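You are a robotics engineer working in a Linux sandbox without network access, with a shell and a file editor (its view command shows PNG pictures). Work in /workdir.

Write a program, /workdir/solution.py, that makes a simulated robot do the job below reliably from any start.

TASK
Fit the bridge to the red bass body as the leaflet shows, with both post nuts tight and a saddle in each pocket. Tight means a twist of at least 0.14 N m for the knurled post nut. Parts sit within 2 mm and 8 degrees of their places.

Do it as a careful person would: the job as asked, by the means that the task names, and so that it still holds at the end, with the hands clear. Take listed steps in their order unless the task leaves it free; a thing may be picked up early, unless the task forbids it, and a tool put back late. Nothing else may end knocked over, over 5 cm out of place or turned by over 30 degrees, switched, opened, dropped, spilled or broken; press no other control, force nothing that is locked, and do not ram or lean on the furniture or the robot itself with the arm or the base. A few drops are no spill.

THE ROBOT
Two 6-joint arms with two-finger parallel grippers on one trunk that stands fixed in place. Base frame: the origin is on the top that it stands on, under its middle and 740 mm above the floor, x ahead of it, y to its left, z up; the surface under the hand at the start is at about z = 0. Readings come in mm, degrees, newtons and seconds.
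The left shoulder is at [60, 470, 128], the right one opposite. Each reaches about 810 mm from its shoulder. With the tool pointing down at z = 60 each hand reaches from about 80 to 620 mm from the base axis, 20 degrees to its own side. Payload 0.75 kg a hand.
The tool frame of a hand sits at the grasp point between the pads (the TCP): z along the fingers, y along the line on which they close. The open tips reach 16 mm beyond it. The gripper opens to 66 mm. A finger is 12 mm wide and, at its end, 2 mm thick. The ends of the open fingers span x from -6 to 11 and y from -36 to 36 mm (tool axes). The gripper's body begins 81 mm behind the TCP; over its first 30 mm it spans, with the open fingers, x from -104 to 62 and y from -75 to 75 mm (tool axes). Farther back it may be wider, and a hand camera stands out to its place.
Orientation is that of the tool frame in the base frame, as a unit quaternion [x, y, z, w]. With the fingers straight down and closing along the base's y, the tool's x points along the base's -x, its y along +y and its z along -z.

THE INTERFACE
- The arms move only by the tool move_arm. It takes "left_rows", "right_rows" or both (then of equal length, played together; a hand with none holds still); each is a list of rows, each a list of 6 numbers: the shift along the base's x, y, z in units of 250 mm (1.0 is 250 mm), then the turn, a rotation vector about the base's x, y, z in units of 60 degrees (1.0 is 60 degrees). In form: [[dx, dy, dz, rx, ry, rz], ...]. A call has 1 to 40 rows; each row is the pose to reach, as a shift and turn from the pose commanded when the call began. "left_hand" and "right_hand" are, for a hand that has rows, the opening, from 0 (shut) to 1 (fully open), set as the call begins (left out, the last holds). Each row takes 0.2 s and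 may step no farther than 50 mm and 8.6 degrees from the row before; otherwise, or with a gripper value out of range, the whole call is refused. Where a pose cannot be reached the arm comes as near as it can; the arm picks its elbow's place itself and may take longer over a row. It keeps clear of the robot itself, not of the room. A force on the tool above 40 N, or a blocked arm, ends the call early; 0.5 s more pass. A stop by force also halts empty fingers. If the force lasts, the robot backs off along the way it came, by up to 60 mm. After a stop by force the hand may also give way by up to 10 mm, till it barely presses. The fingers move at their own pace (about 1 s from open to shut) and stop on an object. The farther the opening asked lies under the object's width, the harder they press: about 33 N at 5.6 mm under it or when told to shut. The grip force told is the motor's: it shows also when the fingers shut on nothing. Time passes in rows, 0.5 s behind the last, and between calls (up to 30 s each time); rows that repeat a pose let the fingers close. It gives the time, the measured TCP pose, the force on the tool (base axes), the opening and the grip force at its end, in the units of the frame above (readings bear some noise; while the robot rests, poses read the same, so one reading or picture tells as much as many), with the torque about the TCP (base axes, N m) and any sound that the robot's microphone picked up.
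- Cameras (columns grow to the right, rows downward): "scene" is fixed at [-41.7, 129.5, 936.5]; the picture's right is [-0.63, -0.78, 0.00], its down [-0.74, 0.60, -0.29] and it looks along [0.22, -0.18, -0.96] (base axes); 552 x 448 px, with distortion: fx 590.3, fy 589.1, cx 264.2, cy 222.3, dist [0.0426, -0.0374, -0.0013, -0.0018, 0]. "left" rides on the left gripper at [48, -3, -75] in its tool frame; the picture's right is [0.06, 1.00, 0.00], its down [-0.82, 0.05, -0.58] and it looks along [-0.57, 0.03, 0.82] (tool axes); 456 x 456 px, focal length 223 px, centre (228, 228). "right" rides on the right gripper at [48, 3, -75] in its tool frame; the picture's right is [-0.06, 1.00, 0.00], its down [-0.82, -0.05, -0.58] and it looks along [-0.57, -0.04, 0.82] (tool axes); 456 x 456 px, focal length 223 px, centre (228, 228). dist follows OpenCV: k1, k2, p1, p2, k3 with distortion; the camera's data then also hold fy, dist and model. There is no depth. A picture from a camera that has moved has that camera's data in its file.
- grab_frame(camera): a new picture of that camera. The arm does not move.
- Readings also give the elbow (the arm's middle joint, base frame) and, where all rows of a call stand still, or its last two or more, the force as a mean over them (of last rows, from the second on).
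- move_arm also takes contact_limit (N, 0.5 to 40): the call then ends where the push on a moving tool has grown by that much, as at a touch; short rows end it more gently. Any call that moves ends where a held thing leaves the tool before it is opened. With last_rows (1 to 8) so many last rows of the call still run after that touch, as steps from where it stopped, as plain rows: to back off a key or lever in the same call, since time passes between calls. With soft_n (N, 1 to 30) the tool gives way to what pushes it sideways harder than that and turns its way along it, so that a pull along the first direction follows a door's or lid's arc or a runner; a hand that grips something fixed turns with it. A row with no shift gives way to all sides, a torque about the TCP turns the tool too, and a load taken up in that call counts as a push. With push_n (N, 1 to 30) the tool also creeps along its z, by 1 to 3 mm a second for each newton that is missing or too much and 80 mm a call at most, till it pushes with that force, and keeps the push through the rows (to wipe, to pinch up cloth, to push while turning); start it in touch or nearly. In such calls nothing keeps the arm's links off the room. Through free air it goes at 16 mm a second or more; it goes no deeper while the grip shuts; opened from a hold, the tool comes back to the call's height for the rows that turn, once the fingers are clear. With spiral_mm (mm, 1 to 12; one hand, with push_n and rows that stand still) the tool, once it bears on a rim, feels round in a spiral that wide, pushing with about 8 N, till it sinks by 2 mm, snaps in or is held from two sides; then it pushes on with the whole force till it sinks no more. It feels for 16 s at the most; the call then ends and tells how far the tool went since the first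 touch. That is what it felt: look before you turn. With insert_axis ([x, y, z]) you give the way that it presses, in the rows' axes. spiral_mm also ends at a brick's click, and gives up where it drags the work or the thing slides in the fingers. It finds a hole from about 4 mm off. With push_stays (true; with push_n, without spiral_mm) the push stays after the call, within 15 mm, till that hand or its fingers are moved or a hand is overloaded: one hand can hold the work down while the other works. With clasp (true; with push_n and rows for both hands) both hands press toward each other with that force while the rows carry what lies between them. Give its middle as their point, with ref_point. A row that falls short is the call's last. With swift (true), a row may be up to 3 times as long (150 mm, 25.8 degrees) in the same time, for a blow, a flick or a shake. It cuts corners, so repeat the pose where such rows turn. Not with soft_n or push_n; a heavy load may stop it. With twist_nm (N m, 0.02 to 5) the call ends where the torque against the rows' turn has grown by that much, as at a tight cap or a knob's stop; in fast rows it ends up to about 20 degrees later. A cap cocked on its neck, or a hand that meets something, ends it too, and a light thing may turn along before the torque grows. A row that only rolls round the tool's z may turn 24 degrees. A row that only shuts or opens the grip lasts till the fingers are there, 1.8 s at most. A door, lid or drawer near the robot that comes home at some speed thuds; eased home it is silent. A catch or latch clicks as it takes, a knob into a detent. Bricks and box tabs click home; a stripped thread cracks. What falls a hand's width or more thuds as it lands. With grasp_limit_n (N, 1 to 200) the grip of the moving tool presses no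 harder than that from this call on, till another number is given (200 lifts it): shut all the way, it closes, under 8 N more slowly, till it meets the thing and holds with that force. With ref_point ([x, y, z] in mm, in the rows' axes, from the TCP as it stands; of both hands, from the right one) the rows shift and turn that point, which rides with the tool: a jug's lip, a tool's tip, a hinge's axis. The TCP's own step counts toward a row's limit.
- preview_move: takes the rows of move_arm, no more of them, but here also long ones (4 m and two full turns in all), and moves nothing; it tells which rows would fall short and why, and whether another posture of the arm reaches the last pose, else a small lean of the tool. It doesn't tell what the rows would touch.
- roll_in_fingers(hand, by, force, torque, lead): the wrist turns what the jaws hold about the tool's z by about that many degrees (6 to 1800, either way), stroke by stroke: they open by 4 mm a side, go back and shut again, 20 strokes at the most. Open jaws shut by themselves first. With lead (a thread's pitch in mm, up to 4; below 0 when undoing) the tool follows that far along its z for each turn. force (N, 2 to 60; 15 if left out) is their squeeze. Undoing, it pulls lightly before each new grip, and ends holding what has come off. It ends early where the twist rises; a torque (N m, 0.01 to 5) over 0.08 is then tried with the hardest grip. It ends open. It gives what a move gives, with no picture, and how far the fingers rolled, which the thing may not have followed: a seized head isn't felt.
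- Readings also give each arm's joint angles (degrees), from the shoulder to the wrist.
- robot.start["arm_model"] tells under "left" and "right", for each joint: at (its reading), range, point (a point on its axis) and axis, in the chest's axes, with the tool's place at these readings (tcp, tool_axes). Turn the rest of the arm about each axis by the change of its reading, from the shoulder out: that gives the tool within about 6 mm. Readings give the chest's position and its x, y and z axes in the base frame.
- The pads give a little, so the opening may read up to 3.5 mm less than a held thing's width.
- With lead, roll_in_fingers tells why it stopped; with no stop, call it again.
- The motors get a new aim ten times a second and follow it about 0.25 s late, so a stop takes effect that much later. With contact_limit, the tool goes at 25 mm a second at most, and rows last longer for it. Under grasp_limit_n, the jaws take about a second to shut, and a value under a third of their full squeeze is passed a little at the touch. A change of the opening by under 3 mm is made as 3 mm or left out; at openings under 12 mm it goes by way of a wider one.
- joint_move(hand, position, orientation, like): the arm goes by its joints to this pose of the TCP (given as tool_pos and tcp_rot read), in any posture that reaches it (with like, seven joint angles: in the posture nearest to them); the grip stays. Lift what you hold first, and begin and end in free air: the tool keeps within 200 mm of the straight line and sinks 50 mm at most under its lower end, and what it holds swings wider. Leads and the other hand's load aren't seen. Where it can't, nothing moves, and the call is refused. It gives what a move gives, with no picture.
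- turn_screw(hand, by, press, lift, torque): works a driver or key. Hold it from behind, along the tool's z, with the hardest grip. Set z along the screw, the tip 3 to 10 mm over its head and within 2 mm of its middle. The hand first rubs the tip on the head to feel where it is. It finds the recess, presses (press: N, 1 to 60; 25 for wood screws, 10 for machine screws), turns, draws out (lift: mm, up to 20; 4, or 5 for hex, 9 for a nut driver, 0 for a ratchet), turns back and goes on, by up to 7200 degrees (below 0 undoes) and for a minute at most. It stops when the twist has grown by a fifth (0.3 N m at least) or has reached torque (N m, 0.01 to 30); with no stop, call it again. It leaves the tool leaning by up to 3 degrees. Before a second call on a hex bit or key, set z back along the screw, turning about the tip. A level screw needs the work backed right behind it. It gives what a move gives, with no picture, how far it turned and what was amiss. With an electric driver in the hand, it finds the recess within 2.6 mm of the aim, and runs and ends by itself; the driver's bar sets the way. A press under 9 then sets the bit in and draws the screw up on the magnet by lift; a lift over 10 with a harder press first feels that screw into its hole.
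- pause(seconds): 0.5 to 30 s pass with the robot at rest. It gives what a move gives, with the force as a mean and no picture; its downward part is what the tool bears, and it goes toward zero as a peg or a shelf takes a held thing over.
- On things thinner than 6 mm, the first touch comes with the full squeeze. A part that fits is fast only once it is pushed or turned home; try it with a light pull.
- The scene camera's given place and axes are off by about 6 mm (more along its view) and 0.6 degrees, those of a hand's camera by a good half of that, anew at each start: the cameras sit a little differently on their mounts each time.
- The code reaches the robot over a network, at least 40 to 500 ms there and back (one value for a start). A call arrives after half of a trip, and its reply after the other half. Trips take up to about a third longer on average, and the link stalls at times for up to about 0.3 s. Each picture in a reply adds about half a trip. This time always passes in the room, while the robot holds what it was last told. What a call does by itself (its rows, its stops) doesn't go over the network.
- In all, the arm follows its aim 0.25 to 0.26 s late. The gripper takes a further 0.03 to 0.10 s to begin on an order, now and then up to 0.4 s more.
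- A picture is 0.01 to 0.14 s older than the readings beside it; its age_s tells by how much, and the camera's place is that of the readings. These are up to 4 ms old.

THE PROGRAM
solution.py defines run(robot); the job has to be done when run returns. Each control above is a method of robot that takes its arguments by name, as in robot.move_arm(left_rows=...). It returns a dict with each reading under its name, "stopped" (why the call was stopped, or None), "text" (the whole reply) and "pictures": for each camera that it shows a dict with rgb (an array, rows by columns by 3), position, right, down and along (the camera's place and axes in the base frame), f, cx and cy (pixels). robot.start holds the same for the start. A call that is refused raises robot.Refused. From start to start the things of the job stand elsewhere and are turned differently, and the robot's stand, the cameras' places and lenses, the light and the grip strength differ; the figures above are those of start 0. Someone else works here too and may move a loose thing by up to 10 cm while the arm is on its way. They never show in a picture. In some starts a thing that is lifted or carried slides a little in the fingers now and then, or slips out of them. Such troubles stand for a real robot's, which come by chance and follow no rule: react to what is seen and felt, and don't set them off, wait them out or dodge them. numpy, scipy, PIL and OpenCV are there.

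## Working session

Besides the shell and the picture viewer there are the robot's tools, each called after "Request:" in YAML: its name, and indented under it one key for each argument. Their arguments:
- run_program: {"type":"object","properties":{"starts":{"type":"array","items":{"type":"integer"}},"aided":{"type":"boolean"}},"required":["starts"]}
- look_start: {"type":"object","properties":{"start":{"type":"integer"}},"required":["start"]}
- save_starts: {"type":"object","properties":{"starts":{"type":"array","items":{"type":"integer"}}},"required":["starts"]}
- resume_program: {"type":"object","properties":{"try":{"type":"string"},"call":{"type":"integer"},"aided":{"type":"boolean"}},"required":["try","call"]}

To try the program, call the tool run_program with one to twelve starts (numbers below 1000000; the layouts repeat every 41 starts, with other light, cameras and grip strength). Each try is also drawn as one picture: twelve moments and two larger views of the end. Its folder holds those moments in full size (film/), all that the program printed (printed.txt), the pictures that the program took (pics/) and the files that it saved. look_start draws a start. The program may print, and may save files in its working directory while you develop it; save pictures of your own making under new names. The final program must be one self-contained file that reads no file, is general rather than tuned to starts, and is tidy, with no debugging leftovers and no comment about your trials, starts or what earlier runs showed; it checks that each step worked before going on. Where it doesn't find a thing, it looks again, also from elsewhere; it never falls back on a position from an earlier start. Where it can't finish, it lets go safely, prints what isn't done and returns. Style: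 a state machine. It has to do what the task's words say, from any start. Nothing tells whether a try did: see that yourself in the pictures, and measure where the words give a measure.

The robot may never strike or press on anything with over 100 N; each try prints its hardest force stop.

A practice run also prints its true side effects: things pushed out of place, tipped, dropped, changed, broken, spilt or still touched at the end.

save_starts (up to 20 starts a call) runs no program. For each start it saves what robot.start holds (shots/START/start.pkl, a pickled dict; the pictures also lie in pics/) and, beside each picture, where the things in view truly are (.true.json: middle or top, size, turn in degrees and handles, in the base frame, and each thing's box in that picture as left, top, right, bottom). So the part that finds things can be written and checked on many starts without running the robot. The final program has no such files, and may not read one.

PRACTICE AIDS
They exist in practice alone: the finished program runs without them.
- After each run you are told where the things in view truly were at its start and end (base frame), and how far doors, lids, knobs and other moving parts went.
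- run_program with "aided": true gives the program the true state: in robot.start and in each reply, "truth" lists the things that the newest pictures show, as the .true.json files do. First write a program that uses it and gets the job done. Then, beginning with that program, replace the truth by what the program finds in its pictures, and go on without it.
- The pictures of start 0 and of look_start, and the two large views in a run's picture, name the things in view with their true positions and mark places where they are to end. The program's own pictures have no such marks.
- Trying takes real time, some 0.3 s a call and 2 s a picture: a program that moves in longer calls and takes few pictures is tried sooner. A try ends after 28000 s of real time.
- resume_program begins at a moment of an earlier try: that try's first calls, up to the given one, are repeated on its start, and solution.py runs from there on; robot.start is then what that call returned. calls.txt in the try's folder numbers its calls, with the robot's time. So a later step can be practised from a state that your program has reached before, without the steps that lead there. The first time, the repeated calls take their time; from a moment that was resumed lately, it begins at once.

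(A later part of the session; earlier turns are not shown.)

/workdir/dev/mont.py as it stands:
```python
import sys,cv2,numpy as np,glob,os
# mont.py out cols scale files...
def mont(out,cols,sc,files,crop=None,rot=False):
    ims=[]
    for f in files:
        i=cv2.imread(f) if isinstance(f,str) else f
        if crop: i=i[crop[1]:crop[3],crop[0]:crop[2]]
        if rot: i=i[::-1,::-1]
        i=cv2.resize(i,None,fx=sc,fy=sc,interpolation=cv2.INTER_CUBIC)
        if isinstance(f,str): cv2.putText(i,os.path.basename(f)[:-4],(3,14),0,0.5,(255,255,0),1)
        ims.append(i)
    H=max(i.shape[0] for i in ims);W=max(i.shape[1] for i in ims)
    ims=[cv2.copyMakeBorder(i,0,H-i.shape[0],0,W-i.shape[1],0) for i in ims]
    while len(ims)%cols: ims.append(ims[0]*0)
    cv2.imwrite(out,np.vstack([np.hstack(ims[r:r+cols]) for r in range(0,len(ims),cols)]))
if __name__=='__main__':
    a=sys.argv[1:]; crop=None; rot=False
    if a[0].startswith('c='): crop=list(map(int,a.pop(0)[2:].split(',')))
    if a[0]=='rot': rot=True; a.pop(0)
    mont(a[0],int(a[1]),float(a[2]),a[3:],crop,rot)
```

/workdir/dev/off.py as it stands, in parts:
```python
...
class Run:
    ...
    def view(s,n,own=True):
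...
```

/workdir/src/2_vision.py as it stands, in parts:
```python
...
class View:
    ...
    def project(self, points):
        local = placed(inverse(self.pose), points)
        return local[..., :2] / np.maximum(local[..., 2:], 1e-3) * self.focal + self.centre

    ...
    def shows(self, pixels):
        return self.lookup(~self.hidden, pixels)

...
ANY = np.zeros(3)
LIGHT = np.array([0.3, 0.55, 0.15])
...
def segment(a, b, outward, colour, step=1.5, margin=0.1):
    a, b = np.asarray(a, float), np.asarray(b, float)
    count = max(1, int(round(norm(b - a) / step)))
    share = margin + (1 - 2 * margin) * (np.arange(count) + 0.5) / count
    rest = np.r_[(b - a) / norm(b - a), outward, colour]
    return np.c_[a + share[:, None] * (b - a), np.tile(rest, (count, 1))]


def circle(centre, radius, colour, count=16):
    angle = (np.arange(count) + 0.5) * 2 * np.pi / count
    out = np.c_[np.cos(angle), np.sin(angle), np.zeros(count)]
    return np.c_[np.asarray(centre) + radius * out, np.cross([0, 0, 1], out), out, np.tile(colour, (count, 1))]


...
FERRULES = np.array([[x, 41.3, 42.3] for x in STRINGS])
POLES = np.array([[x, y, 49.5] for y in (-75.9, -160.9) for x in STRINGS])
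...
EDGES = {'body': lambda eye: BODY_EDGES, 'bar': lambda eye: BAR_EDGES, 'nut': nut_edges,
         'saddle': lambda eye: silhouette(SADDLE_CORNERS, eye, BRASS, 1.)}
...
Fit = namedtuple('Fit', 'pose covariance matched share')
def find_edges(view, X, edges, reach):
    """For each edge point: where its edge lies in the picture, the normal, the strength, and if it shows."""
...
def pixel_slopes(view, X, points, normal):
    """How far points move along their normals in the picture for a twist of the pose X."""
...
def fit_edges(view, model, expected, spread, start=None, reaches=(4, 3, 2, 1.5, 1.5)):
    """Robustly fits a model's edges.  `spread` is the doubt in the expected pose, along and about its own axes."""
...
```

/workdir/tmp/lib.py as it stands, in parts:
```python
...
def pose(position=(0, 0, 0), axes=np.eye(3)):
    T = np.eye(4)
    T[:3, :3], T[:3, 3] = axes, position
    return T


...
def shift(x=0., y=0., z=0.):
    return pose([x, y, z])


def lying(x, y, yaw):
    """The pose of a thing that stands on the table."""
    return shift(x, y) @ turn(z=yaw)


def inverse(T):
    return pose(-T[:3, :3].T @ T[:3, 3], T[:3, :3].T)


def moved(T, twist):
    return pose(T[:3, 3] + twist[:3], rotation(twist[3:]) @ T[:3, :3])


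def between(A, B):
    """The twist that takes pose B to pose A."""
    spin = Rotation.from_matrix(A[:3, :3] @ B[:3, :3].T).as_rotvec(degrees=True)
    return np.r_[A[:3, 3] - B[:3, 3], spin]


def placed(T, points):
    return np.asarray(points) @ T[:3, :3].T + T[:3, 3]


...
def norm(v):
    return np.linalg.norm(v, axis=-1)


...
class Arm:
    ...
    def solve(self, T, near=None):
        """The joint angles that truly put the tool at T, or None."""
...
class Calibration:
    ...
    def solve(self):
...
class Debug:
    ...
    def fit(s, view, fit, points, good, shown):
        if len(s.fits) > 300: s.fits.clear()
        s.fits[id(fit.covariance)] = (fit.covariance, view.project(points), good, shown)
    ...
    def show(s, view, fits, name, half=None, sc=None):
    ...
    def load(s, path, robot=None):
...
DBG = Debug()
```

Request:
run_program:
  starts: [0,17,34]

```text
start 0: the program ran to its end; ended at 246 s after 84 calls; force stops 0; side effects: none; picture: runs/011_start0/film.png
truly, at the start (base frame, mm): bridge bar middle [339.0, 71.0, 5.0], turned -96.0 degrees; brass saddle middle [142.0, 81.0, 8.0], turned -114.0 degrees; brass saddle middle [181.0, 101.0, 8.0], turned 51.0 degrees; brass saddle middle [113.0, 44.0, 8.0], turned -169.0 degrees; brass saddle middle [344.0, 23.0, 8.0], turned -37.0 degrees; knurled post nut middle [368.0, 154.0, 5.0], turned -127.0 degrees; knurled post nut middle [253.0, 157.0, 5.0], turned 169.0 degrees; red bass body middle [283.0, -224.0, 32.0], turned -90.0 degrees; wound coil middle [328.0, 260.0, 6.0], turned -93.0 degrees; pole piece middle [201.0, 209.0, 19.0], turned 90.0 degrees; wound coil middle [268.0, 260.0, 6.0], turned -88.0 degrees; bridge leaflet middle [542.0, -80.0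, 133.0], turned -90.0 degrees; pole piece middle [201.0, 243.0, 19.0], turned 90.0 degrees; pole piece middle [165.0, 209.0, 19.0], turned 90.0 degrees; pole piece middle [201.0, 277.0, 19.0], turned 90.0 degrees; pole piece middle [165.0, 243.0, 19.0], turned 90.0 degrees
truly, at the end (base frame, mm): bridge bar middle [339.0, 69.0, 5.0], turned -96.0 degrees; brass saddle middle [142.0, 81.0, 8.0], turned -114.0 degrees; brass saddle middle [181.0, 101.0, 8.0], turned 51.0 degrees; brass saddle middle [115.0, 44.0, 8.0], turned -169.0 degrees; brass saddle middle [344.0, 23.0, 8.0], turned -37.0 degrees; knurled post nut middle [368.0, 154.0, 5.0], turned -127.0 degrees; knurled post nut middle [256.0, 159.0, 5.0], turned -179.0 degrees; wound coil middle [328.0, 260.0, 6.0], turned -93.0 degrees; pole piece middle [201.0, 209.0, 19.0], turned 90.0 degrees; wound coil middle [268.0, 260.0, 6.0], turned -88.0 degrees; pole piece middle [201.0, 243.0, 19.0], turned 90.0 degrees; pole piece middle [165.0, 209.0, 19.0], turned 90.0 degrees; bridge leaflet middle [542.0, -80.0, 133.0], turned -90.0 degrees; pole piece middle [165.0, 243.0, 19.0], turned 90.0 degrees; pole piece middle [201.0, 277.0, 19.0], turned 90.0 degrees; pole piece middle [165.0, 277.0, 19.0], turned 90.0 degrees
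False [251.23 158.38  18.9    0.     0.     0.  ]
#42 measure nut 45 0.68 [250.69 158.44   0.31  -0.02  -0.02   0.  ]
#44 measure nut 30 0.45 [250.39 158.45   0.67   0.02   0.     0.  ]
SETBACK the nut is not where it was
#44 plan saddle right 0.3 True [112.83  45.17  21.1    0.     0.     0.  ]
#47 measure saddle 76 1.0 [110.78  44.18   0.51   0.08   0.21 -78.81]
#47 plan saddle right 0.7 True [111.27  41.73  21.1    0.     0.   -78.81]
#49 measure saddle 76 1.0 [110.19  43.98   0.85  -0.07   0.03 -78.73]
#49 plan saddle right 0.3 True [110.68  41.53  21.1    0.     0.   -78.73]
#51 measure saddle 76 1.0 [110.08  44.13   1.57  -0.06   0.04 -78.61]
#53 measure saddle 76 1.0 [110.26  44.22   1.47  -0.     0.17 -78.33]
#53 grasp off [-1.16  0.89 -0.88 -0.17 -0.01 -0.49] landing [-0.9   1.06 -0.98 -0.03  0.16 -0.21]
#55 measure saddle 76 1.0 [110.1   44.49   1.56   0.13  -0.07 -78.42]
#55 grasp off [ 0.62 -0.05 -2.15 -0.11  0.09  0.11] landing [ 0.   -0.33 -2.06 -0.11  0.08  0.02]
#57 measure saddle 76 1.0 [110.25  44.06   1.57   0.12   0.06 -78.72]
#57 grasp off [ 0.79  0.31 -0.34  0.06  0.1   0.41] landing [-0.   -1.28 -0.33 -0.08 -0.08  0.11]
#59 in hand 32 1.0 change [ 0.04 -0.14 -0.19 -0.05  0.87 -0.14] at [ 3.37 -0.14 20.56] width 10.8
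#61 in hand 33 1.0 change [ 0.07  0.01 -0.1   0.04 -0.19 -0.01] at [ 3.44 -0.14 20.46] width 10.8
#65 measure saddle 76 1.0 [111.95  43.77   0.58  -0.2    0.21 -78.44]
#65 plan bar left 8.4 False [340.1   71.98  18.9    0.     0.    -5.56]
#68 measure bar 246 0.99 [335.49  72.6    1.6   -0.49   0.02 174.09]
#68 plan bar left 8.4 False [338.47  72.29  18.9    0.     0.    -5.91]
#70 measure bar 242 0.98 [335.69  72.74   1.87  -0.46  -0.17 174.22]
#72 measure bar 237 0.96 [335.76  72.75   1.77  -0.59   0.08 174.16]
#72 grasp off [-1.14 -1.24 -0.13  0.19 -0.26 -0.23] landing [-0.93  1.37 -0.21  0.21  0.24 -0.29]
#74 measure bar 229 0.95 [335.72  72.74   1.75  -0.62   0.02 174.21]
#74 grasp off [0.97 0.25 0.4  0.1  0.21 0.07] landing [ 0.91 -0.36  0.38  0.07 -0.22  0.12]
#76 measure bar 236 0.95 [335.51  72.67   1.72  -0.53  -0.24 174.19]
#76 grasp off [-0.54  0.33 -1.19 -0.04 -0.25 -0.15] landing [-0.79 -0.34 -1.23 -0.02  0.26 -0.17]
#78 in hand 215 0.95 change [ 0.56 -0.15 -0.04  0.08 -0.36 -0.17] at [ 2.93 -0.14 17.67] width 27.8
#80 in hand 184 0.81 change [-0.1   0.01  0.03  0.02 -0.54 -0.02] at [ 2.84 -0.13 17.7 ] width 27.8
#84 measure bar 246 0.99 [335.86  70.63   1.61  -0.65   0.05 173.94]
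calls 84 real s 140 cpu 19

start 17: the program crashed; ended at 203 s after 67 calls; force stops 0; side effects: none; picture: runs/011_start17/film.png
truly, at the start (base frame, mm): bridge bar middle [547.0, -23.0, 5.0], turned 78.0 degrees; brass saddle middle [150.0, -238.0, 8.0], turned 88.0 degrees; brass saddle middle [101.0, -130.0, 8.0], turned -69.0 degrees; brass saddle middle [353.0, -131.0, 8.0], turned -121.0 degrees; brass saddle middle [213.0, -56.0, 8.0], turned -116.0 degrees; knurled post nut middle [105.0, -269.0, 5.0], turned 173.0 degrees; knurled post nut middle [423.0, -128.0, 5.0], turned -46.0 degrees; red bass body middle [333.0, -424.0, 32.0], turned -90.0 degrees; alnico bar middle [308.0, 435.0, 18.0], turned -90.0 degrees; bridge leaflet middle [592.0, -280.0, 133.0], turned -90.0 degrees; pickup leaflet middle [592.0, 250.0, 133.0], turned -90.0 degrees
truly, at the end (base frame, mm): bridge bar middle [547.0, -23.0, 5.0], turned 78.0 degrees; brass saddle middle [150.0, -238.0, 8.0], turned 88.0 degrees; brass saddle middle [101.0, -130.0, 8.0], turned -69.0 degrees; brass saddle middle [351.0, -31.0, 8.0], turned -127.0 degrees; brass saddle middle [212.0, -55.0, 8.0], turned -114.0 degrees; knurled post nut middle [105.0, -269.0, 5.0], turned 173.0 degrees; knurled post nut middle [423.0, -127.0, 5.0], turned -47.0 degrees; pole piece middle [215.0, 9.0, 19.0], turned 90.0 degrees; pole piece middle [251.0, 9.0, 19.0], turned 90.0 degrees; pole piece middle [215.0, 43.0, 19.0], turned 90.0 degrees; pole piece middle [251.0, 43.0, 19.0], turned 90.0 degrees; pole piece middle [215.0, 77.0, 19.0], turned 90.0 degrees; pole piece middle [251.0, 77.0, 19.0], turned 90.0 degrees; wound coil middle [318.0, 60.0, 6.0], turned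 -88.0 degrees; pole piece middle [215.0, 111.0, 19.0], turned 90.0 degrees; pole piece middle [251.0, 111.0, 19.0], turned 90.0 degrees
78   18.9     0.      0.    -30.  ]
#35 measure nut 58 0.89 [ 393.34 -101.04    0.07   -0.09   -0.12    0.  ]
#35 plan nut right 0.3 True [ 393.77 -101.29   18.9     0.      0.    -30.  ]
#37 measure nut 59 0.91 [ 393.19 -101.1     0.85   -0.04   -0.11    0.  ]
#39 measure nut 51 0.77 [ 393.1  -101.34    0.62   -0.07   -0.08    0.  ]
#39 grasp off [-0.66 -0.81  0.32 -0.35 -0.17  0.15] landing [-0.26  0.8   0.09 -0.22  0.32  0.15]
#41 in hand 27 0.56 change [ 0.11 -0.11 -0.22  0.13 -0.15  0.  ] at [-0.1   0.01 19.  ] width 16.6
#43 in hand 29 0.59 change [-0.25  0.    0.36 -1.57 -2.78  0.  ] at [-0.35  0.01 19.37] width 16.6
#47 measure nut 58 0.88 [ 392.62 -100.71    0.27   -0.02   -0.13    0.  ]
#47 plan saddle right 0.4 True [179.01 -45.59  21.1    0.     0.     0.  ]
#49 measure saddle 76 1.0 [177.5  -46.62  -0.42   0.24  -0.03 -21.25]
#49 plan saddle right 0.3 True [179.83 -47.52  21.1    0.     0.   -21.25]
#51 measure saddle 76 1.0 [177.46 -47.03   0.1   -0.09  -0.11 -20.8 ]
#51 plan saddle right 0.2 True [179.79 -47.92  21.1    0.     0.   -20.8 ]
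#53 measure saddle 75 0.99 [177.46 -46.85   0.63  -0.04  -0.05 -21.64]
#55 measure saddle 60 0.79 [177.24 -46.95   1.05   0.16  -0.1  -22.44]
#55 grasp off [ 0.33  0.24 -1.67 -0.16  0.03  0.58] landing [-0.02 -0.48 -1.25 -0.16  0.03 -0.21]
#57 measure saddle 62 0.82 [177.14 -46.35   1.34   0.54  -0.25 -18.31]
#57 grasp off [ 0.07  0.69 -1.38 -0.07 -0.11 -3.66] landing [-0.24  0.1  -1.09 -0.03  0.13  0.47]
#59 measure saddle 60 0.79 [177.24 -46.49   1.18  -0.07  -0.02 -18.66]
#59 grasp off [ 0.7  -0.48  1.25 -0.07  0.25 -0.17] landing [ 0.9   0.07  1.09 -0.15 -0.21 -0.52]
#61 in hand 35 1.0 change [-0.93 -0.05  0.26 -0.04 -1.54 -0.03] at [ 2.36 -0.03 22.59] width 10.8
#63 in hand 35 1.0 change [-0.15 -0.02  0.64  0.01  0.6  -0.13] at [ 2.21 -0.05 23.23] width 10.8
#67 measure saddle 75 0.99 [176.52 -46.35  -0.02   0.    -0.06 -18.83]
calls 67 real s 111 cpu 14
Traceback (most recent call last):
  File "solution.py", line 1079, in run
    job.part = min([p for p in job.parts if p.kind == kind], key=lambda p: norm(p.pose[:2, 3] - [200, -100]))
               ~~~^^^^^^^^^^^^^^^^^^^^^^^^^^^^^^^^^^^^^^^^^^^^^^^^^^^^^^^^^^^^^^^^^^^^^^^^^^^^^^^^^^^^^^^^^^^
ValueError: min() iterable argument is empty

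start 34: the program ran to its end; ended at 206 s after 71 calls; force stops 0; side effects: none; picture: runs/011_start34/film.png
truly, at the start (base frame, mm): bridge bar middle [403.0, -39.0, 5.0], turned -108.0 degrees; brass saddle middle [519.0, -48.0, 8.0], turned 20.0 degrees; brass saddle middle [185.0, -235.0, 8.0], turned -2.0 degrees; brass saddle middle [113.0, -63.0, 8.0], turned -165.0 degrees; brass saddle middle [345.0, 38.0, 8.0], turned 112.0 degrees; knurled post nut middle [589.0, 45.0, 5.0], turned 147.0 degrees; knurled post nut middle [80.0, -155.0, 5.0], turned -139.0 degrees; alnico bar middle [358.0, 485.0, 18.0], turned -90.0 degrees; red bass body middle [383.0, -374.0, 32.0], turned -90.0 degrees; brass base plate middle [283.0, 485.0, 26.0], turned -90.0 degrees; pickup leaflet middle [642.0, 300.0, 133.0], turned -90.0 degrees; bridge leaflet middle [642.0, -230.0, 133.0], turned -90.0 degrees; pole piece middle [301.0, 161.0, 19.0], turned 90.0 degrees; pole piece middle [265.0, 161.0, 19.0], turned 90.0 degrees
truly, at the end (base frame, mm): bridge bar middle [391.0, -101.0, 5.0], turned -108.0 degrees; brass saddle middle [519.0, -48.0, 8.0], turned 20.0 degrees; brass saddle middle [185.0, -235.0, 8.0], turned -2.0 degrees; brass saddle middle [112.0, -61.0, 8.0], turned -166.0 degrees; brass saddle middle [345.0, 38.0, 8.0], turned 112.0 degrees; knurled post nut middle [589.0, 45.0, 5.0], turned 147.0 degrees; knurled post nut middle [79.0, -153.0, 5.0], turned -138.0 degrees; wound coil middle [368.0, 110.0, 6.0], turned -88.0 degrees; wound coil middle [428.0, 110.0, 6.0], turned -93.0 degrees; pole piece middle [301.0, 93.0, 19.0], turned 90.0 degrees; pole piece middle [301.0, 127.0, 19.0], turned 90.0 degrees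; pole piece middle [301.0, 161.0, 19.0], turned 90.0 degrees; pole piece middle [265.0, 161.0, 19.0], turned 90.0 degrees; brass base plate middle [283.0, 485.0, 26.0], turned -90.0 degrees; alnico bar middle [358.0, 485.0, 18.0], turned -90.0 degrees; bridge leaflet middle [642.0, -230.0, 133.0], turned -90.0 degrees
7), array([ 379.79, -241.85,   -0.36,    0.39,   -0.08,   -0.42]))
#33 body right (93, np.float64(1.0), array([ 379.35, -242.07,    0.08,    0.08,    0.09,   -0.44]))
#33 plan nut right 11.2 False [  83.7  -154.9    17.86    0.     18.      0.  ]
#35 measure nut 38 0.76 [  76.45 -155.29    0.74   -0.     -0.     -0.  ]
#35 plan nut right 10.9 False [  83.92 -155.29   17.86   -0.     18.      0.  ]
#37 measure nut 46 0.81 [  76.34 -155.13    0.88   -0.01   -0.08   -0.  ]
#39 measure nut 40 0.68 [  76.31 -155.44    0.66   -0.09   -0.36    0.  ]
#39 grasp off [ 0.75 -0.69  0.19  0.13  0.13  0.03] landing [ 0.75  0.38 -0.26  0.14 -0.13 -0.01]
#41 measure nut 36 0.6 [  76.2  -155.37    0.64   -0.08   -0.23    0.  ]
#41 grasp off [-0.02  0.79  0.09 -0.06  0.02 -0.24] landing [-0.11 -0.72  0.07 -0.13 -0.02 -0.21]
#43 in hand 27 0.66 change [-0.65  0.06 -0.64  0.14 -2.72  0.05] at [ 0.93  0.07 18.74] width 16.6
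#45 in hand 34 0.87 change [ 0.03 -0.06 -0.5   0.1  -0.34  0.04] at [ 0.96  0.   18.25] width 16.6
#49 measure nut 38 0.76 [  75.78 -153.47    0.48   -0.01    0.01   -0.  ]
#49 plan saddle right 0.2 True [112.85 -63.53  21.1    0.     0.     0.  ]
#51 measure saddle 76 1.0 [111.27 -64.45  -1.36  -0.21  -0.29 -76.26]
#51 plan saddle right 2.5 True [111.86 -66.87  21.1    0.     0.   -76.26]
#53 measure saddle 76 1.0 [110.17 -64.74  -0.23   0.13  -0.1  -76.31]
#53 plan saddle right 2.7 True [110.76 -67.17  21.1    0.     0.   -76.31]
#55 measure saddle 76 1.0 [110.5  -64.7    0.47   0.03  -0.03 -75.82]
#57 measure saddle 75 0.99 [110.38 -64.85   0.27   0.13  -0.06 -75.86]
#57 grasp off [-3.26 -0.43  3.56  0.31 -0.77 -0.08] landing [-0.5   3.06  3.4   0.82 -0.11 -0.12]
#59 measure saddle 73 0.96 [110.16 -64.62   0.6    0.08   0.11 -78.05]
#59 grasp off [ 1.05  0.38 -1.81 -0.08  0.41  2.27] landing [-0.43 -0.91 -1.47 -0.42 -0.01  0.09]
#61 measure saddle 72 0.95 [110.31 -64.99   0.13   0.14   0.08 -76.38]
#61 grasp off [-0.41  0.26  0.44  0.16  0.07 -2.08] landing [-0.11  0.   -0.03 -0.04 -0.18 -0.41]
#63 in hand 33 1.0 change [ 0.52  0.2  -0.48  0.08  0.57 -0.08] at [ 2.63  0.05 21.06] width 10.9
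#65 in hand 32 1.0 change [ 0.05 -0.03 -0.31 -0.4  -0.55  0.45] at [ 2.69  0.02 20.74] width 10.9
#69 measure saddle 74 0.97 [109.56 -62.74  -0.07   0.08   0.01 -76.04]
#69 plan bar right 0.3 True [397.1  -41.01  18.9    0.     0.   -17.94]
#71 measure bar 0 0.0 [394.24 -40.09   0.     0.     0.   162.06]
SETBACK the bar is not where it was
calls 71 real s 115 cpu 17
```

```bash
cd /workdir; for s in 17 0 34; do echo == $s; head -32 runs/011_start$s/printed.txt | cut -c1-260 | grep -v "measure\|plan\|grasp\|in hand"; done; python3 dev/mont.py tmp/a.png 3 1 runs/011_start{0,17,34}/terrain.png; python3 dev/mont.py tmp/b.png 6 1 runs/011_start0/dbg/0{42,44,49,57,59}* runs/011_start17/dbg/0{35,39,41,43,55,57,61}* runs/011_start34/dbg/0{37,41,43,45,59,63}*
```

```text
== 17
#3 fingers right 110 1.0 [-1.09 -0.04  0.64 -0.   -0.    0.01]
#3 body right None
#5 body right None
#7 body right (160, np.float64(1.0), array([ 315.82, -281.66,   -7.24,    2.01,    2.58,   -0.62]))
#9 body right None
#12 fingers left 86 0.78 [-1.65  0.12  2.72  0.01 -0.   -0.  ]
#12 body left None
#14 body left None
#16 body left None
#18 body left None
#20 body left (103, np.float64(0.59), array([ 310.73, -306.19,    7.05,   -3.96,   -4.42,    4.01]))
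#23 body right (140, np.float64(1.0), array([ 312.35, -268.68,    1.24,    0.52,    0.06,    7.95]))
#25 body right (176, np.float64(1.0), array([ 317.2 , -269.01,    0.28,    0.18,   -0.09,    5.1 ]))
#27 body right (176, np.float64(1.0), array([ 316.67, -269.42,   -0.47,   -0.06,    0.1 ,    4.96]))
left errors [-3.21 -0.99 -0.04  3.72  5.59 -1.81  0.56 -0.11  1.14 -0.    0.   -0.03  0.04  0.14  0.01]
right errors [ 5.99  0.02 -0.12 -3.6  -0.06  0.34 -0.56  0.12  0.24 -0.01  0.   -0.01  0.04  0.24  0.  ]
body [ 316.82 -269.22    4.94] parts [('nut', 393, -101, 0), ('saddle', 323, -109, 0), ('saddle', 177, -46, 0), ('saddle', 129, -233, 0), ('saddle', 71, -130, 0), ('nut', 87, -268, 0), ('saddle', 140, -35, 0), ('nut', 426, -108, 0)]
chi [('rbo', 0.5), ('lbo', 1.5), ('rbo', 0.4), ('rbo', 0.8), ('rbo', 0.5)]
#29 body right (100, np.float64(1.0), array([ 317.23, -269.57,   -0.06,   -0.2 ,   -0.22,    5.05]))
#31 body right None
#33 body right None
== 0
#3 fingers right 104 0.95 [ 4.8   1.56 -3.48 -0.01 -0.    0.01]
#3 body right None
#5 body right None
#7 body right (176, np.float64(1.0), array([266.53, -79.98,   2.73,   1.7 ,   1.78,   3.17]))
#9 body right (128, np.float64(1.0), array([278.73, -80.58,   0.72,   0.23,   0.38,   3.1 ]))
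#12 fingers left 106 0.96 [ 2.86  1.41  0.7  -0.01 -0.    0.01]
#12 body left None
#14 body left None
#16 body left None
#18 body left None
#20 body left (176, np.float64(1.0), array([ 276.66, -100.38,   -0.1 ,   -2.08,    0.68,    0.28]))
#22 body left (176, np.float64(1.0), array([275.49, -89.28,   0.85,  -0.19,   0.36,   0.66]))
#24 body left (128, np.float64(1.0), array([277.62, -88.78,  -0.36,  -0.47,  -0.41,   0.57]))
#27 body right (175, np.float64(1.0), array([278.14, -87.1 ,   0.94,   0.35,   0.1 ,   0.43]))
#29 body right (167, np.float64(1.0), array([278.5 , -87.89,   0.02,  -0.02,  -0.21,   0.35]))
#31 body right (144, np.float64(1.0), array([278.22, -87.83,  -0.13,   0.09,   0.02,   0.39]))
left errors [ 0.33 -0.14  0.04 -1.68  1.51 -0.3   0.04 -1.53  1.25 -0.02  0.02  0.01  0.1   0.26  0.  ]
right errors [ 1.02  0.01  0.13 -2.84  0.34  4.07 -0.04  1.53  0.4  -0.01 -0.   -0.02 -0.2   0.18  0.02]
body [280.65 -88.34   0.05] parts [('saddle', 342, 24, 0), ('saddle', 178, 102, 0), ('saddle', 139, 80, 0), ('saddle', 110, 46, 0), ('nut', 365, 155, 0), ('nut', 250, 158, 0), ('bar', 337, 73, 174), ('saddle', 163, 190, 0)]
chi [('rbo', 1.1), ('rbo', 0.9), ('lbo', 1.0), ('lbo', 1.2), ('lbo', 1.5), ('rbo', 0.6), ('rbo', 0.9), ('rbo', 0.6)]
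#33 body right (99, np.float64(0.99), array([280.69, -88.16,  -0.2 ,   0.16,  -0.33,   0.2 ]))
#35 body right (97, np.float64(0.97), array([280.15, -88.37,  -0.29,   0.2 ,   0.6 ,  -0.13]))
#37 body right (102, np.float64(1.0), array([280.29, -88.75,   0.16,   0.08,   0.03,   0.04]))
SETBACK the nut is not where it was
== 34
#3 fingers right 108 0.98 [-0.98  1.24 -0.01 -0.   -0.    0.01]
#3 body right None
#5 body right (153, np.float64(1.0), array([ 378.77, -225.08,   -2.56,    2.8 ,   -0.  ,   -0.52]))
#7 body right None
#9 body right None
#12 fingers left 104 0.95 [ 1.97  3.83  0.47  0.01  0.   -0.01]
#12 body left None
#14 body left None
#16 body left None
#18 body left None
#20 body left (176, np.float64(1.0), array([ 382.73, -234.24,   -3.58,    0.3 ,    0.72,   -0.84]))
#23 body right (157, np.float64(1.0), array([ 378.87, -243.14,   -0.19,    0.18,    0.51,   -2.03]))
#25 body right (176, np.float64(1.0), array([ 377.65, -240.6 ,   -0.11,   -0.06,    0.15,   -0.07]))
#27 body right (176, np.float64(1.0), array([ 378.69, -241.19,    0.37,   -0.08,   -0.26,   -0.08]))
left errors [ 1.02  0.11 -0.21 -1.32 -0.73  1.47 -0.03 -1.03 -0.15 -0.02  0.01  0.1  -0.23  0.07 -0.01]
right errors [ 0.23  0.08  0.23 -2.2   1.07 -0.39  0.03  1.03  1.23  0.01  0.04 -0.06  0.14  0.21 -0.  ]
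body [ 379.76 -241.81   -0.41] parts [('saddle', 517, -52, 0), ('nut', 587, 41, 0), ('saddle', 344, 37, 0), ('saddle', 181, -236, 0), ('saddle', 110, -63, 0), ('bar', 394, -40, 162), ('nut', 76, -155, 0)]
chi [('rbo', 1.1), ('lbo', 0.8), ('rbo', 0.8), ('rbo', 1.0), ('rbo', 0.6)]
#29 body right (96, np.float64(0.96), array([ 379.99, -242.16,   -0.15,    0.16,   -0.29,   -0.3 ]))
#31 body right (97, np.float64(0.87), array([ 379.79, -241.85,   -0.36,    0.39,   -0.08,   -0.42]))
#33 body right (93, np.float64(1.0), array([ 379.35, -242.07,    0.08,    0.08,    0.09,   -0.44]))
```

View /workdir/tmp/a.png

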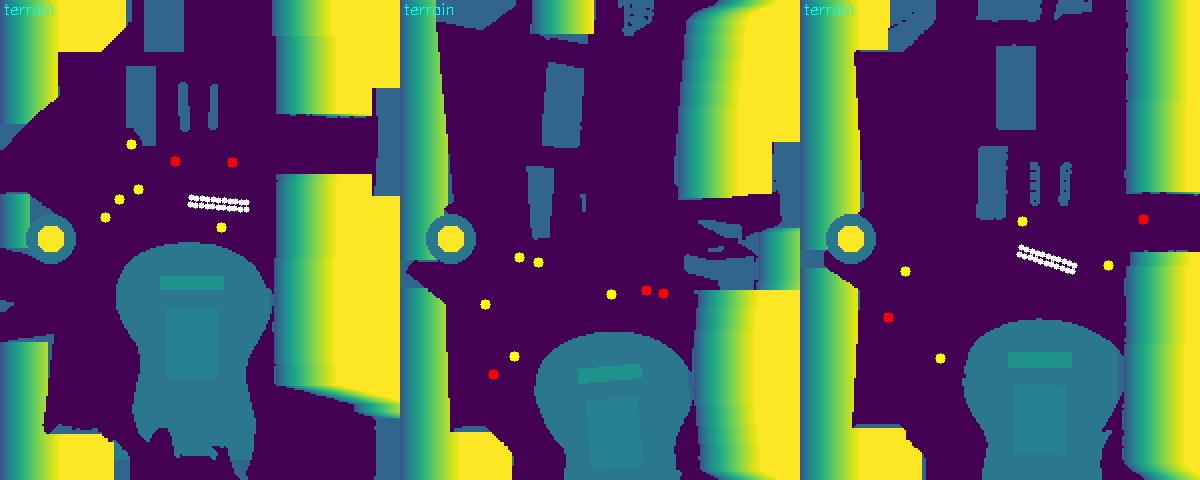

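View /workdir/tmp/b.png

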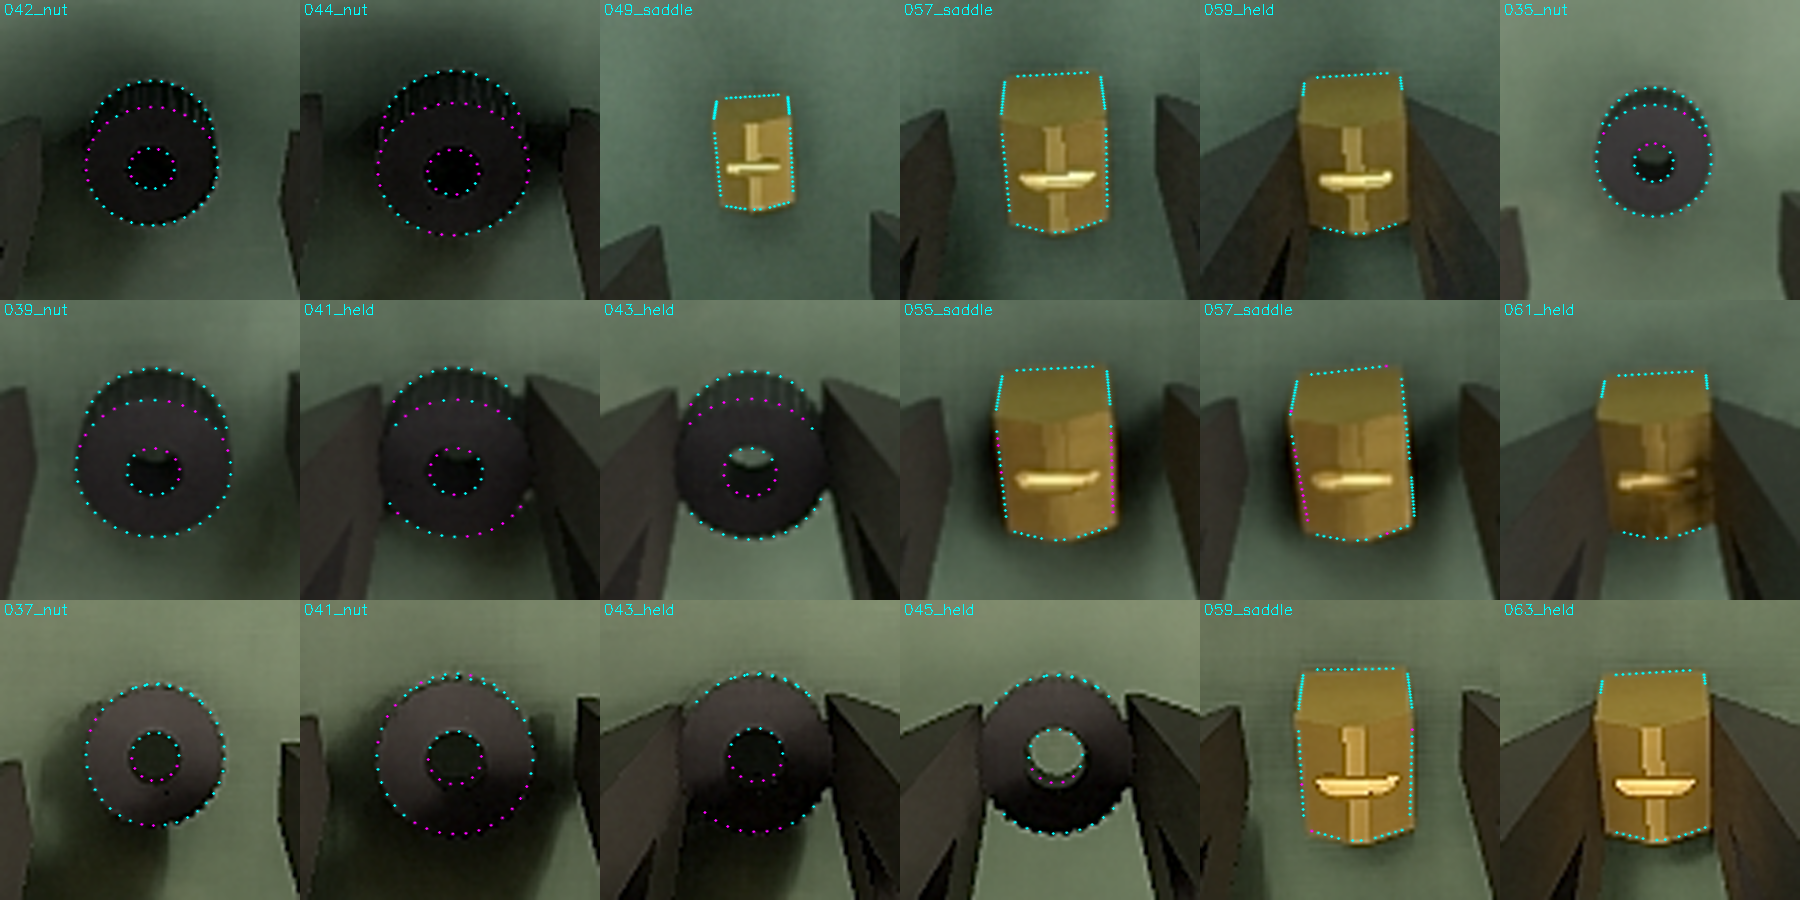

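```bash
cd /workdir; cat >> dev/off.py <<'E'
def bundle(items,model,g0,gsig,rounds=(3,2,1.5,1.5,1.5)):
    """items: dict(view,X,sig,key); model(g,item,eye)->edges with a fixed count"""
    g=np.array(g0,float); keys=sorted({it['key'] for it in items},key=str); x=np.zeros((len(keys),6)); G=len(g)
    sig=np.array([[it['sig'] for it in items if it['key']==k][0] for k in keys],float)
    for reach in rounds:
        R=[];J=[];W0=[]
        for it in items:
            k=keys.index(it['key']); X=it['Xf']=moved(it['X'],x[k]); v=it['view']; eye=it.setdefault('eye',placed(inverse(X),v.pose[:3,3])); E=model(g,it,eye)
            f,n,st,sh=find_edges(v,X,E,reach); P=placed(X,E[:,:3]); r=((f-v.project(P))*n).sum(1); j=np.zeros((len(r),G+6*len(keys)))
            j[:,G+6*k:G+6*k+6]=pixel_slopes(v,X,P,n)
            for i in range(G): j[:,i]=((v.project(placed(X,model(g+1e-3*np.eye(G)[i],it,eye)[:,:3]))-v.project(P))*n).sum(1)/1e-3
            R.append(r);J.append(j);W0.append(np.clip((st-2)/6,0,1)); it['fit']=Fit(X,np.eye(6),0,0); DBG.fit(v,it['fit'],P,(st>3)&(np.abs(r)<.6),sh); it['r']=r; it['st']=st
        r,J,w0=np.concatenate(R),np.vstack(J),np.concatenate(W0); z=np.r_[g,x.ravel()]; z0=np.r_[g0,0*x.ravel()]; W=np.diag(1/np.r_[gsig,sig.ravel()]**2); d=0*z
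        for k in range(4):
            rr=r-J@d; w=4*w0/(1+(rr/max(.45,reach*.45/(1+k)))**2)**2; H=J.T@(J*w[:,None])+W; d=d+np.linalg.solve(H,J.T@(w*rr)-W@(z+d-z0))
        g=(z+d)[:G]; x=(z+d)[G:].reshape(-1,6)
    print('g',g,'\nsd',np.sqrt(np.diag(np.linalg.inv(H)))[:G],'rms',np.sqrt((w*rr**2).sum()/w.sum()).round(3))
    return g,dict(zip(keys,x))
def picture(view,fits,half=None):
    DBG.show(view,fits,'',half); return DBG.image
E
cat > tmp/q.py <<'E'
exec(open('dev/off.py').read())
items=[]
for s in(0,17,34):
    r=Run(f'011_start{s}'); job=DBG.load(glob.glob(r.d+'/ck/*survey*')[0])
    for a,b in zip(r.job.arms,job.arms): a.errors,a.first_mount=b.errors,b.first_mount
    for n in r.grabs:
        if n>38 or r.log[n-1][1]['camera']!='right': continue
        v=r.view(n,False); f=fit_edges(v,EDGES['body'],job.body.pose,[2,2,2,1,1,1])
        if f.matched>70 and f.share>.8: items.append(dict(view=v,X=f.pose,sig=[.7,.7,.7,.3,.3,.3],key=(s,n)))
print(len(items))
def model(g,it,eye):
    E=[circle(c+[0,0,g[6]],g[8],-LIGHT,12) for c in FERRULES]+[circle(c+[0,g[9]*(c[1]<-100),0],g[7],LIGHT) for c in POLES]
    for x in(50,-50):
        c=np.array([x*g[5],g[0],g[1]]); w=circle(c,g[2],ANY,28); d=(eye-c)*[1,1,0]; d/=norm(d)
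        E.append(w); E.append(circle([x*g[5],g[0],g[3]],g[4],ANY,12))
        t=np.cross([0,0,1],d)
        E+=[segment([x*g[5],g[0],50]+s*g[10]*t,[x*g[5],g[0],63]+s*g[10]*t,s*t,ANY,1.9) for s in(1,-1)]
    return np.vstack(E)
for sel in (items,*[[i for i in items if i['key'][0]==s] for s in(0,17,34)]): g,x=bundle(sel,model,[0,47,9,65,2.2,1,0,4,2,0,2.9],[2,2,1,2,1,.01,1,1,1,1,1])
ims=[]
for it in items:
    v=it['view']
    for x in(50,-50):
        P=placed(it['Xf'],[x,0,54]); u=v.project(P)
        if norm(P-v.pose[:3,3])<190 and v.shows(u):
            E=model(g,it,it['eye']); E=E[norm(E[:,:2]-[x,0])<11]; f=Fit(0,np.eye(6),0,0); Q=placed(it['Xf'],E[:,:3]); DBG.fit(v,f,Q,np.ones(len(E),bool),np.ones(len(E),bool)); ims.append(picture(v,f,28))
mont('tmp/a.png',6,1,ims[:18])
E
python3 tmp/q.py
```

```text
24
g [-0.82 47.81  8.81 65.62  2.02  1.   -0.31  3.91  1.89 -0.02  2.94] 
sd [0.03 0.1  0.02 0.1  0.02 0.   0.12 0.01 0.02 0.06 0.02] rms 0.155
g [-0.8  47.85  8.84 65.62  2.04  1.   -0.31  3.92  1.84 -0.03  2.89] 
sd [0.06 0.17 0.03 0.16 0.03 0.   0.21 0.02 0.03 0.1  0.03] rms 0.142
g [-0.85 47.88  8.88 65.73  2.02  1.   -0.31  3.98  1.82 -0.03  2.89] 
sd [0.05 0.17 0.03 0.18 0.04 0.   0.22 0.02 0.03 0.12 0.03] rms 0.166
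g [-0.79 47.73  8.75 65.56  1.99  1.   -0.34  3.86  2.02 -0.02  2.99] 
sd [0.04 0.15 0.03 0.16 0.03 0.   0.2  0.02 0.03 0.11 0.03] rms 0.138
```

View /workdir/tmp/a.png

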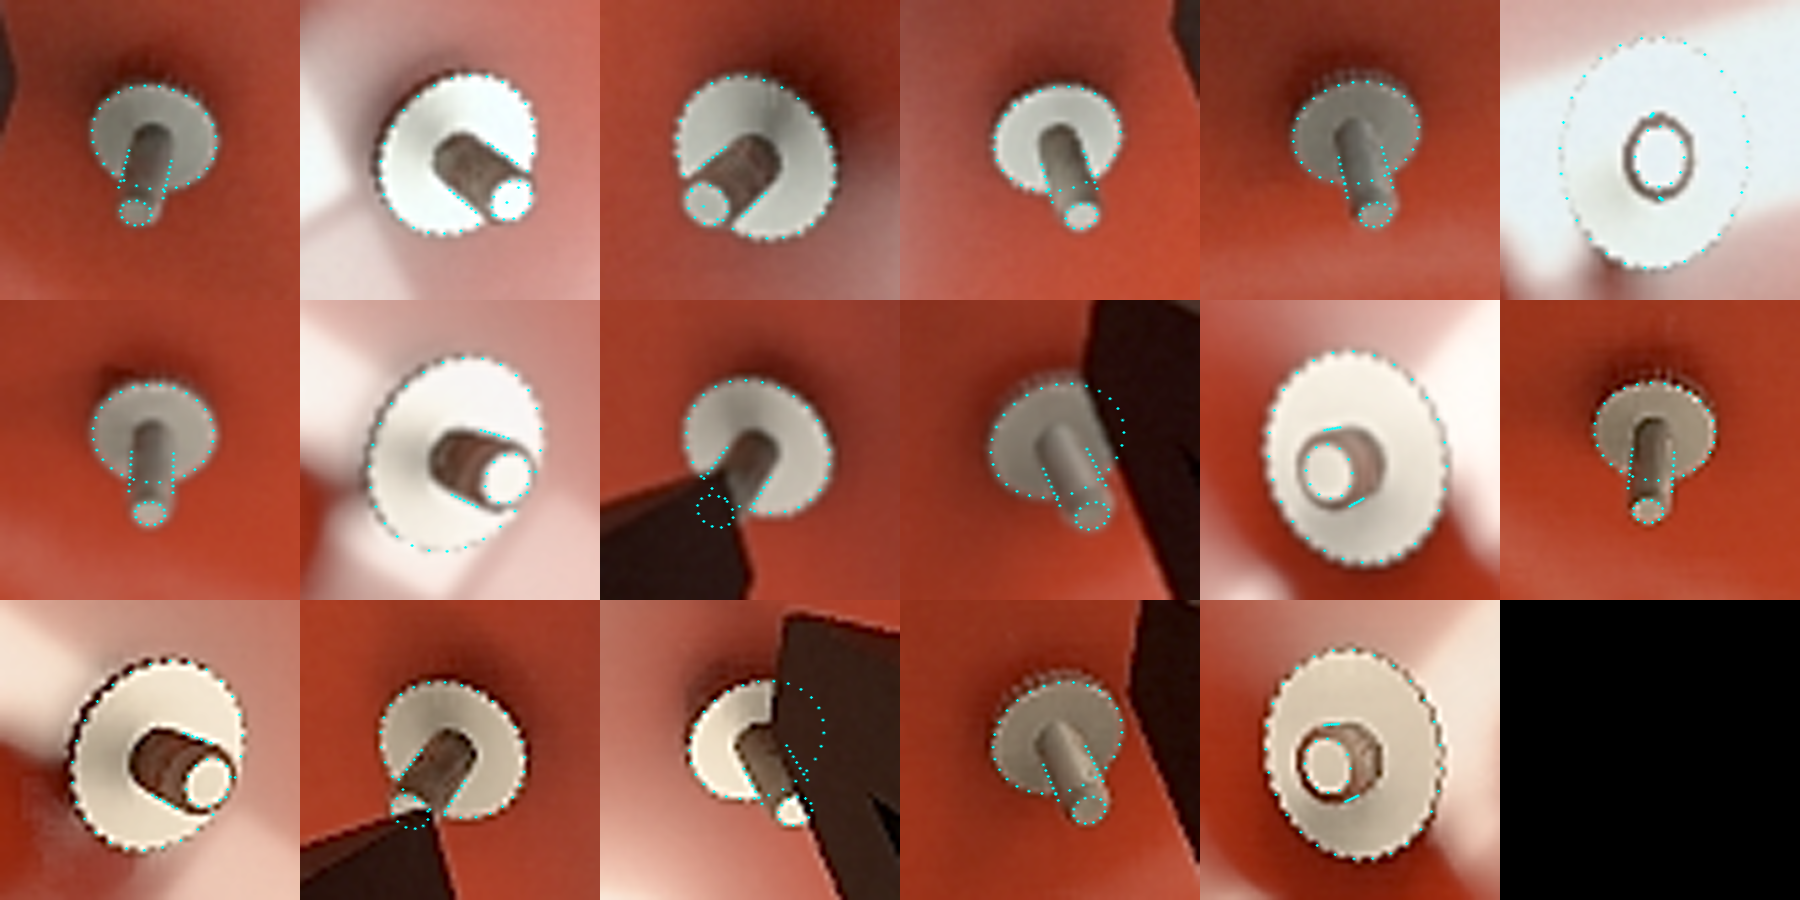

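```bash
cd /workdir; cat > tmp/q.py <<'E'
exec(open('dev/off.py').read())
def prism(g,eye,sil=False):
    L,W,e,r,h=g[:5]; prof=np.array([[W,0],[W,e],[r,h],[-r,h],[-W,e],[-W,0]]); E=[]
    return L,prof
def sad(g,it,eye):
    L,prof=prism(g,eye); L0,p0=prism([7,6,12.5,1.2,15],eye); E=[]
    d=np.roll(p0,-1,0)-p0; nrm=np.c_[d[:,1],-d[:,0]]; front=((eye[1:]-p0)*nrm).sum(1)>0
    for i in range(6):
        a,b=prof[i],prof[(i+1)%6]; n=int(max(1,norm(d[i])/1))
        for s in(1,-1):
            if front[i] or s*eye[0]>7: E.append(segment(np.r_[s*L,a],np.r_[s*L,b],[s,0,0],ANY,norm(b-a)/n,.12))
        if (front[i]!=front[i-1]) or (i in(1,4) and front[i]): E.append(segment(np.r_[L,a],np.r_[-L,a],[0,0,1],ANY,2*L/12,.08))
    return np.vstack(E)
def nut(g,it,eye):
    b=circle([0,0,0],8.8,ANY,36); k=((eye-b[:,:3])*b[:,6:9]).sum(1)>0
    return np.vstack([circle([0,0,g[1]],g[0],ANY,36), circle([0,0,g[1]],g[2],ANY,14),circle([0,0,0],g[0],ANY,36)[k]])
for kind,model,g0,gs in(('saddle',sad,[7,6,12.5,1.2,15],[1,1,2,1,1]),('nut',nut,[8.8,9,3],[1,1,1])):
  al=[]
  for s in(0,17,34):
    r=Run(f'011_start{s}'); items=[]
    for l in open(r.d+'/printed.txt'):
        if ' measure '+kind in l:
            n=int(l.split()[0][1:]); x=np.array(l.split('[')[1].strip(']\n').split(),float); v=r.view(n)
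            if v.arm.side=='right': items.append(dict(view=v,X=shift(z=.7)@lying(x[0],x[1],x[5]),sig=[2,2,.2,.1,.1,5 if kind=='saddle' else .01],key=(s,n)))
    if items: print(kind,s,len(items)); g,x=bundle(items,model,g0,gs); al+=items
    if kind=='saddle': print(np.array([between(it['Xf'],np.eye(4)) for it in items]))
  g,x=bundle(al,model,g0,gs)
  if kind=='saddle': mont('tmp/a.png',6,1,[picture(it['view'],it['fit'],30) for it in al[:18]])
E
python3 tmp/q.py
```

```text
saddle 0 7
g [ 7.13  6.17 12.6   1.1  15.23] 
sd [0.03 0.02 0.17 0.32 0.15] rms 0.122
[[110.52  44.2    0.66   0.    -0.02 -78.16]
 [110.16  43.9    0.68  -0.01  -0.   -78.28]
 [110.14  43.79   0.67  -0.    -0.01 -78.83]
 [110.36  43.82   0.73  -0.     0.01 -79.  ]
 [110.13  44.     0.75   0.     0.   -78.43]
 [110.3   43.6    0.73   0.     0.   -78.71]
 [112.01  43.77   0.7   -0.01  -0.   -78.76]]
saddle 17 7
g [ 7.1   6.16 12.53  1.04 14.95] 
sd [0.03 0.02 0.17 0.35 0.16] rms 0.136
[[177.15 -46.65   0.65   0.02  -0.01 -20.33]
 [177.25 -46.96   0.68  -0.    -0.01 -21.16]
 [177.46 -46.82   0.67  -0.    -0.01 -21.26]
 [177.47 -46.91   0.73   0.     0.   -21.46]
 [177.35 -46.7    0.77   0.04  -0.   -20.12]
 [177.4  -46.86   0.74  -0.    -0.   -21.05]
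 [176.31 -46.3    0.69  -0.    -0.01 -18.72]]
saddle 34 7
g [ 7.11  6.13 12.57  1.06 15.23] 
sd [0.03 0.02 0.16 0.31 0.14] rms 0.114
[[110.63 -64.29   0.66   0.02  -0.01 -75.75]
 [110.25 -64.67   0.68  -0.     0.   -75.7 ]
 [110.59 -64.7    0.71  -0.01  -0.   -75.76]
 [110.39 -64.73   0.7    0.01   0.01 -76.14]
 [110.29 -64.75   0.71  -0.01   0.01 -75.9 ]
 [110.37 -64.76   0.79   0.     0.   -75.88]
 [109.64 -62.74   0.68  -0.01  -0.01 -76.23]]
g [ 7.11  6.15 12.59  1.04 15.16] 
sd [0.02 0.01 0.1  0.2  0.09] rms 0.129
nut 17 4
g [8.87 8.5  3.3 ] 
sd [0.04 0.21 0.05] rms 0.156
nut 34 5
g [8.87 9.05 3.41] 
sd [0.07 0.8  0.04] rms 0.185
g [8.9  8.39 3.38] 
sd [0.03 0.19 0.03] rms 0.178
```

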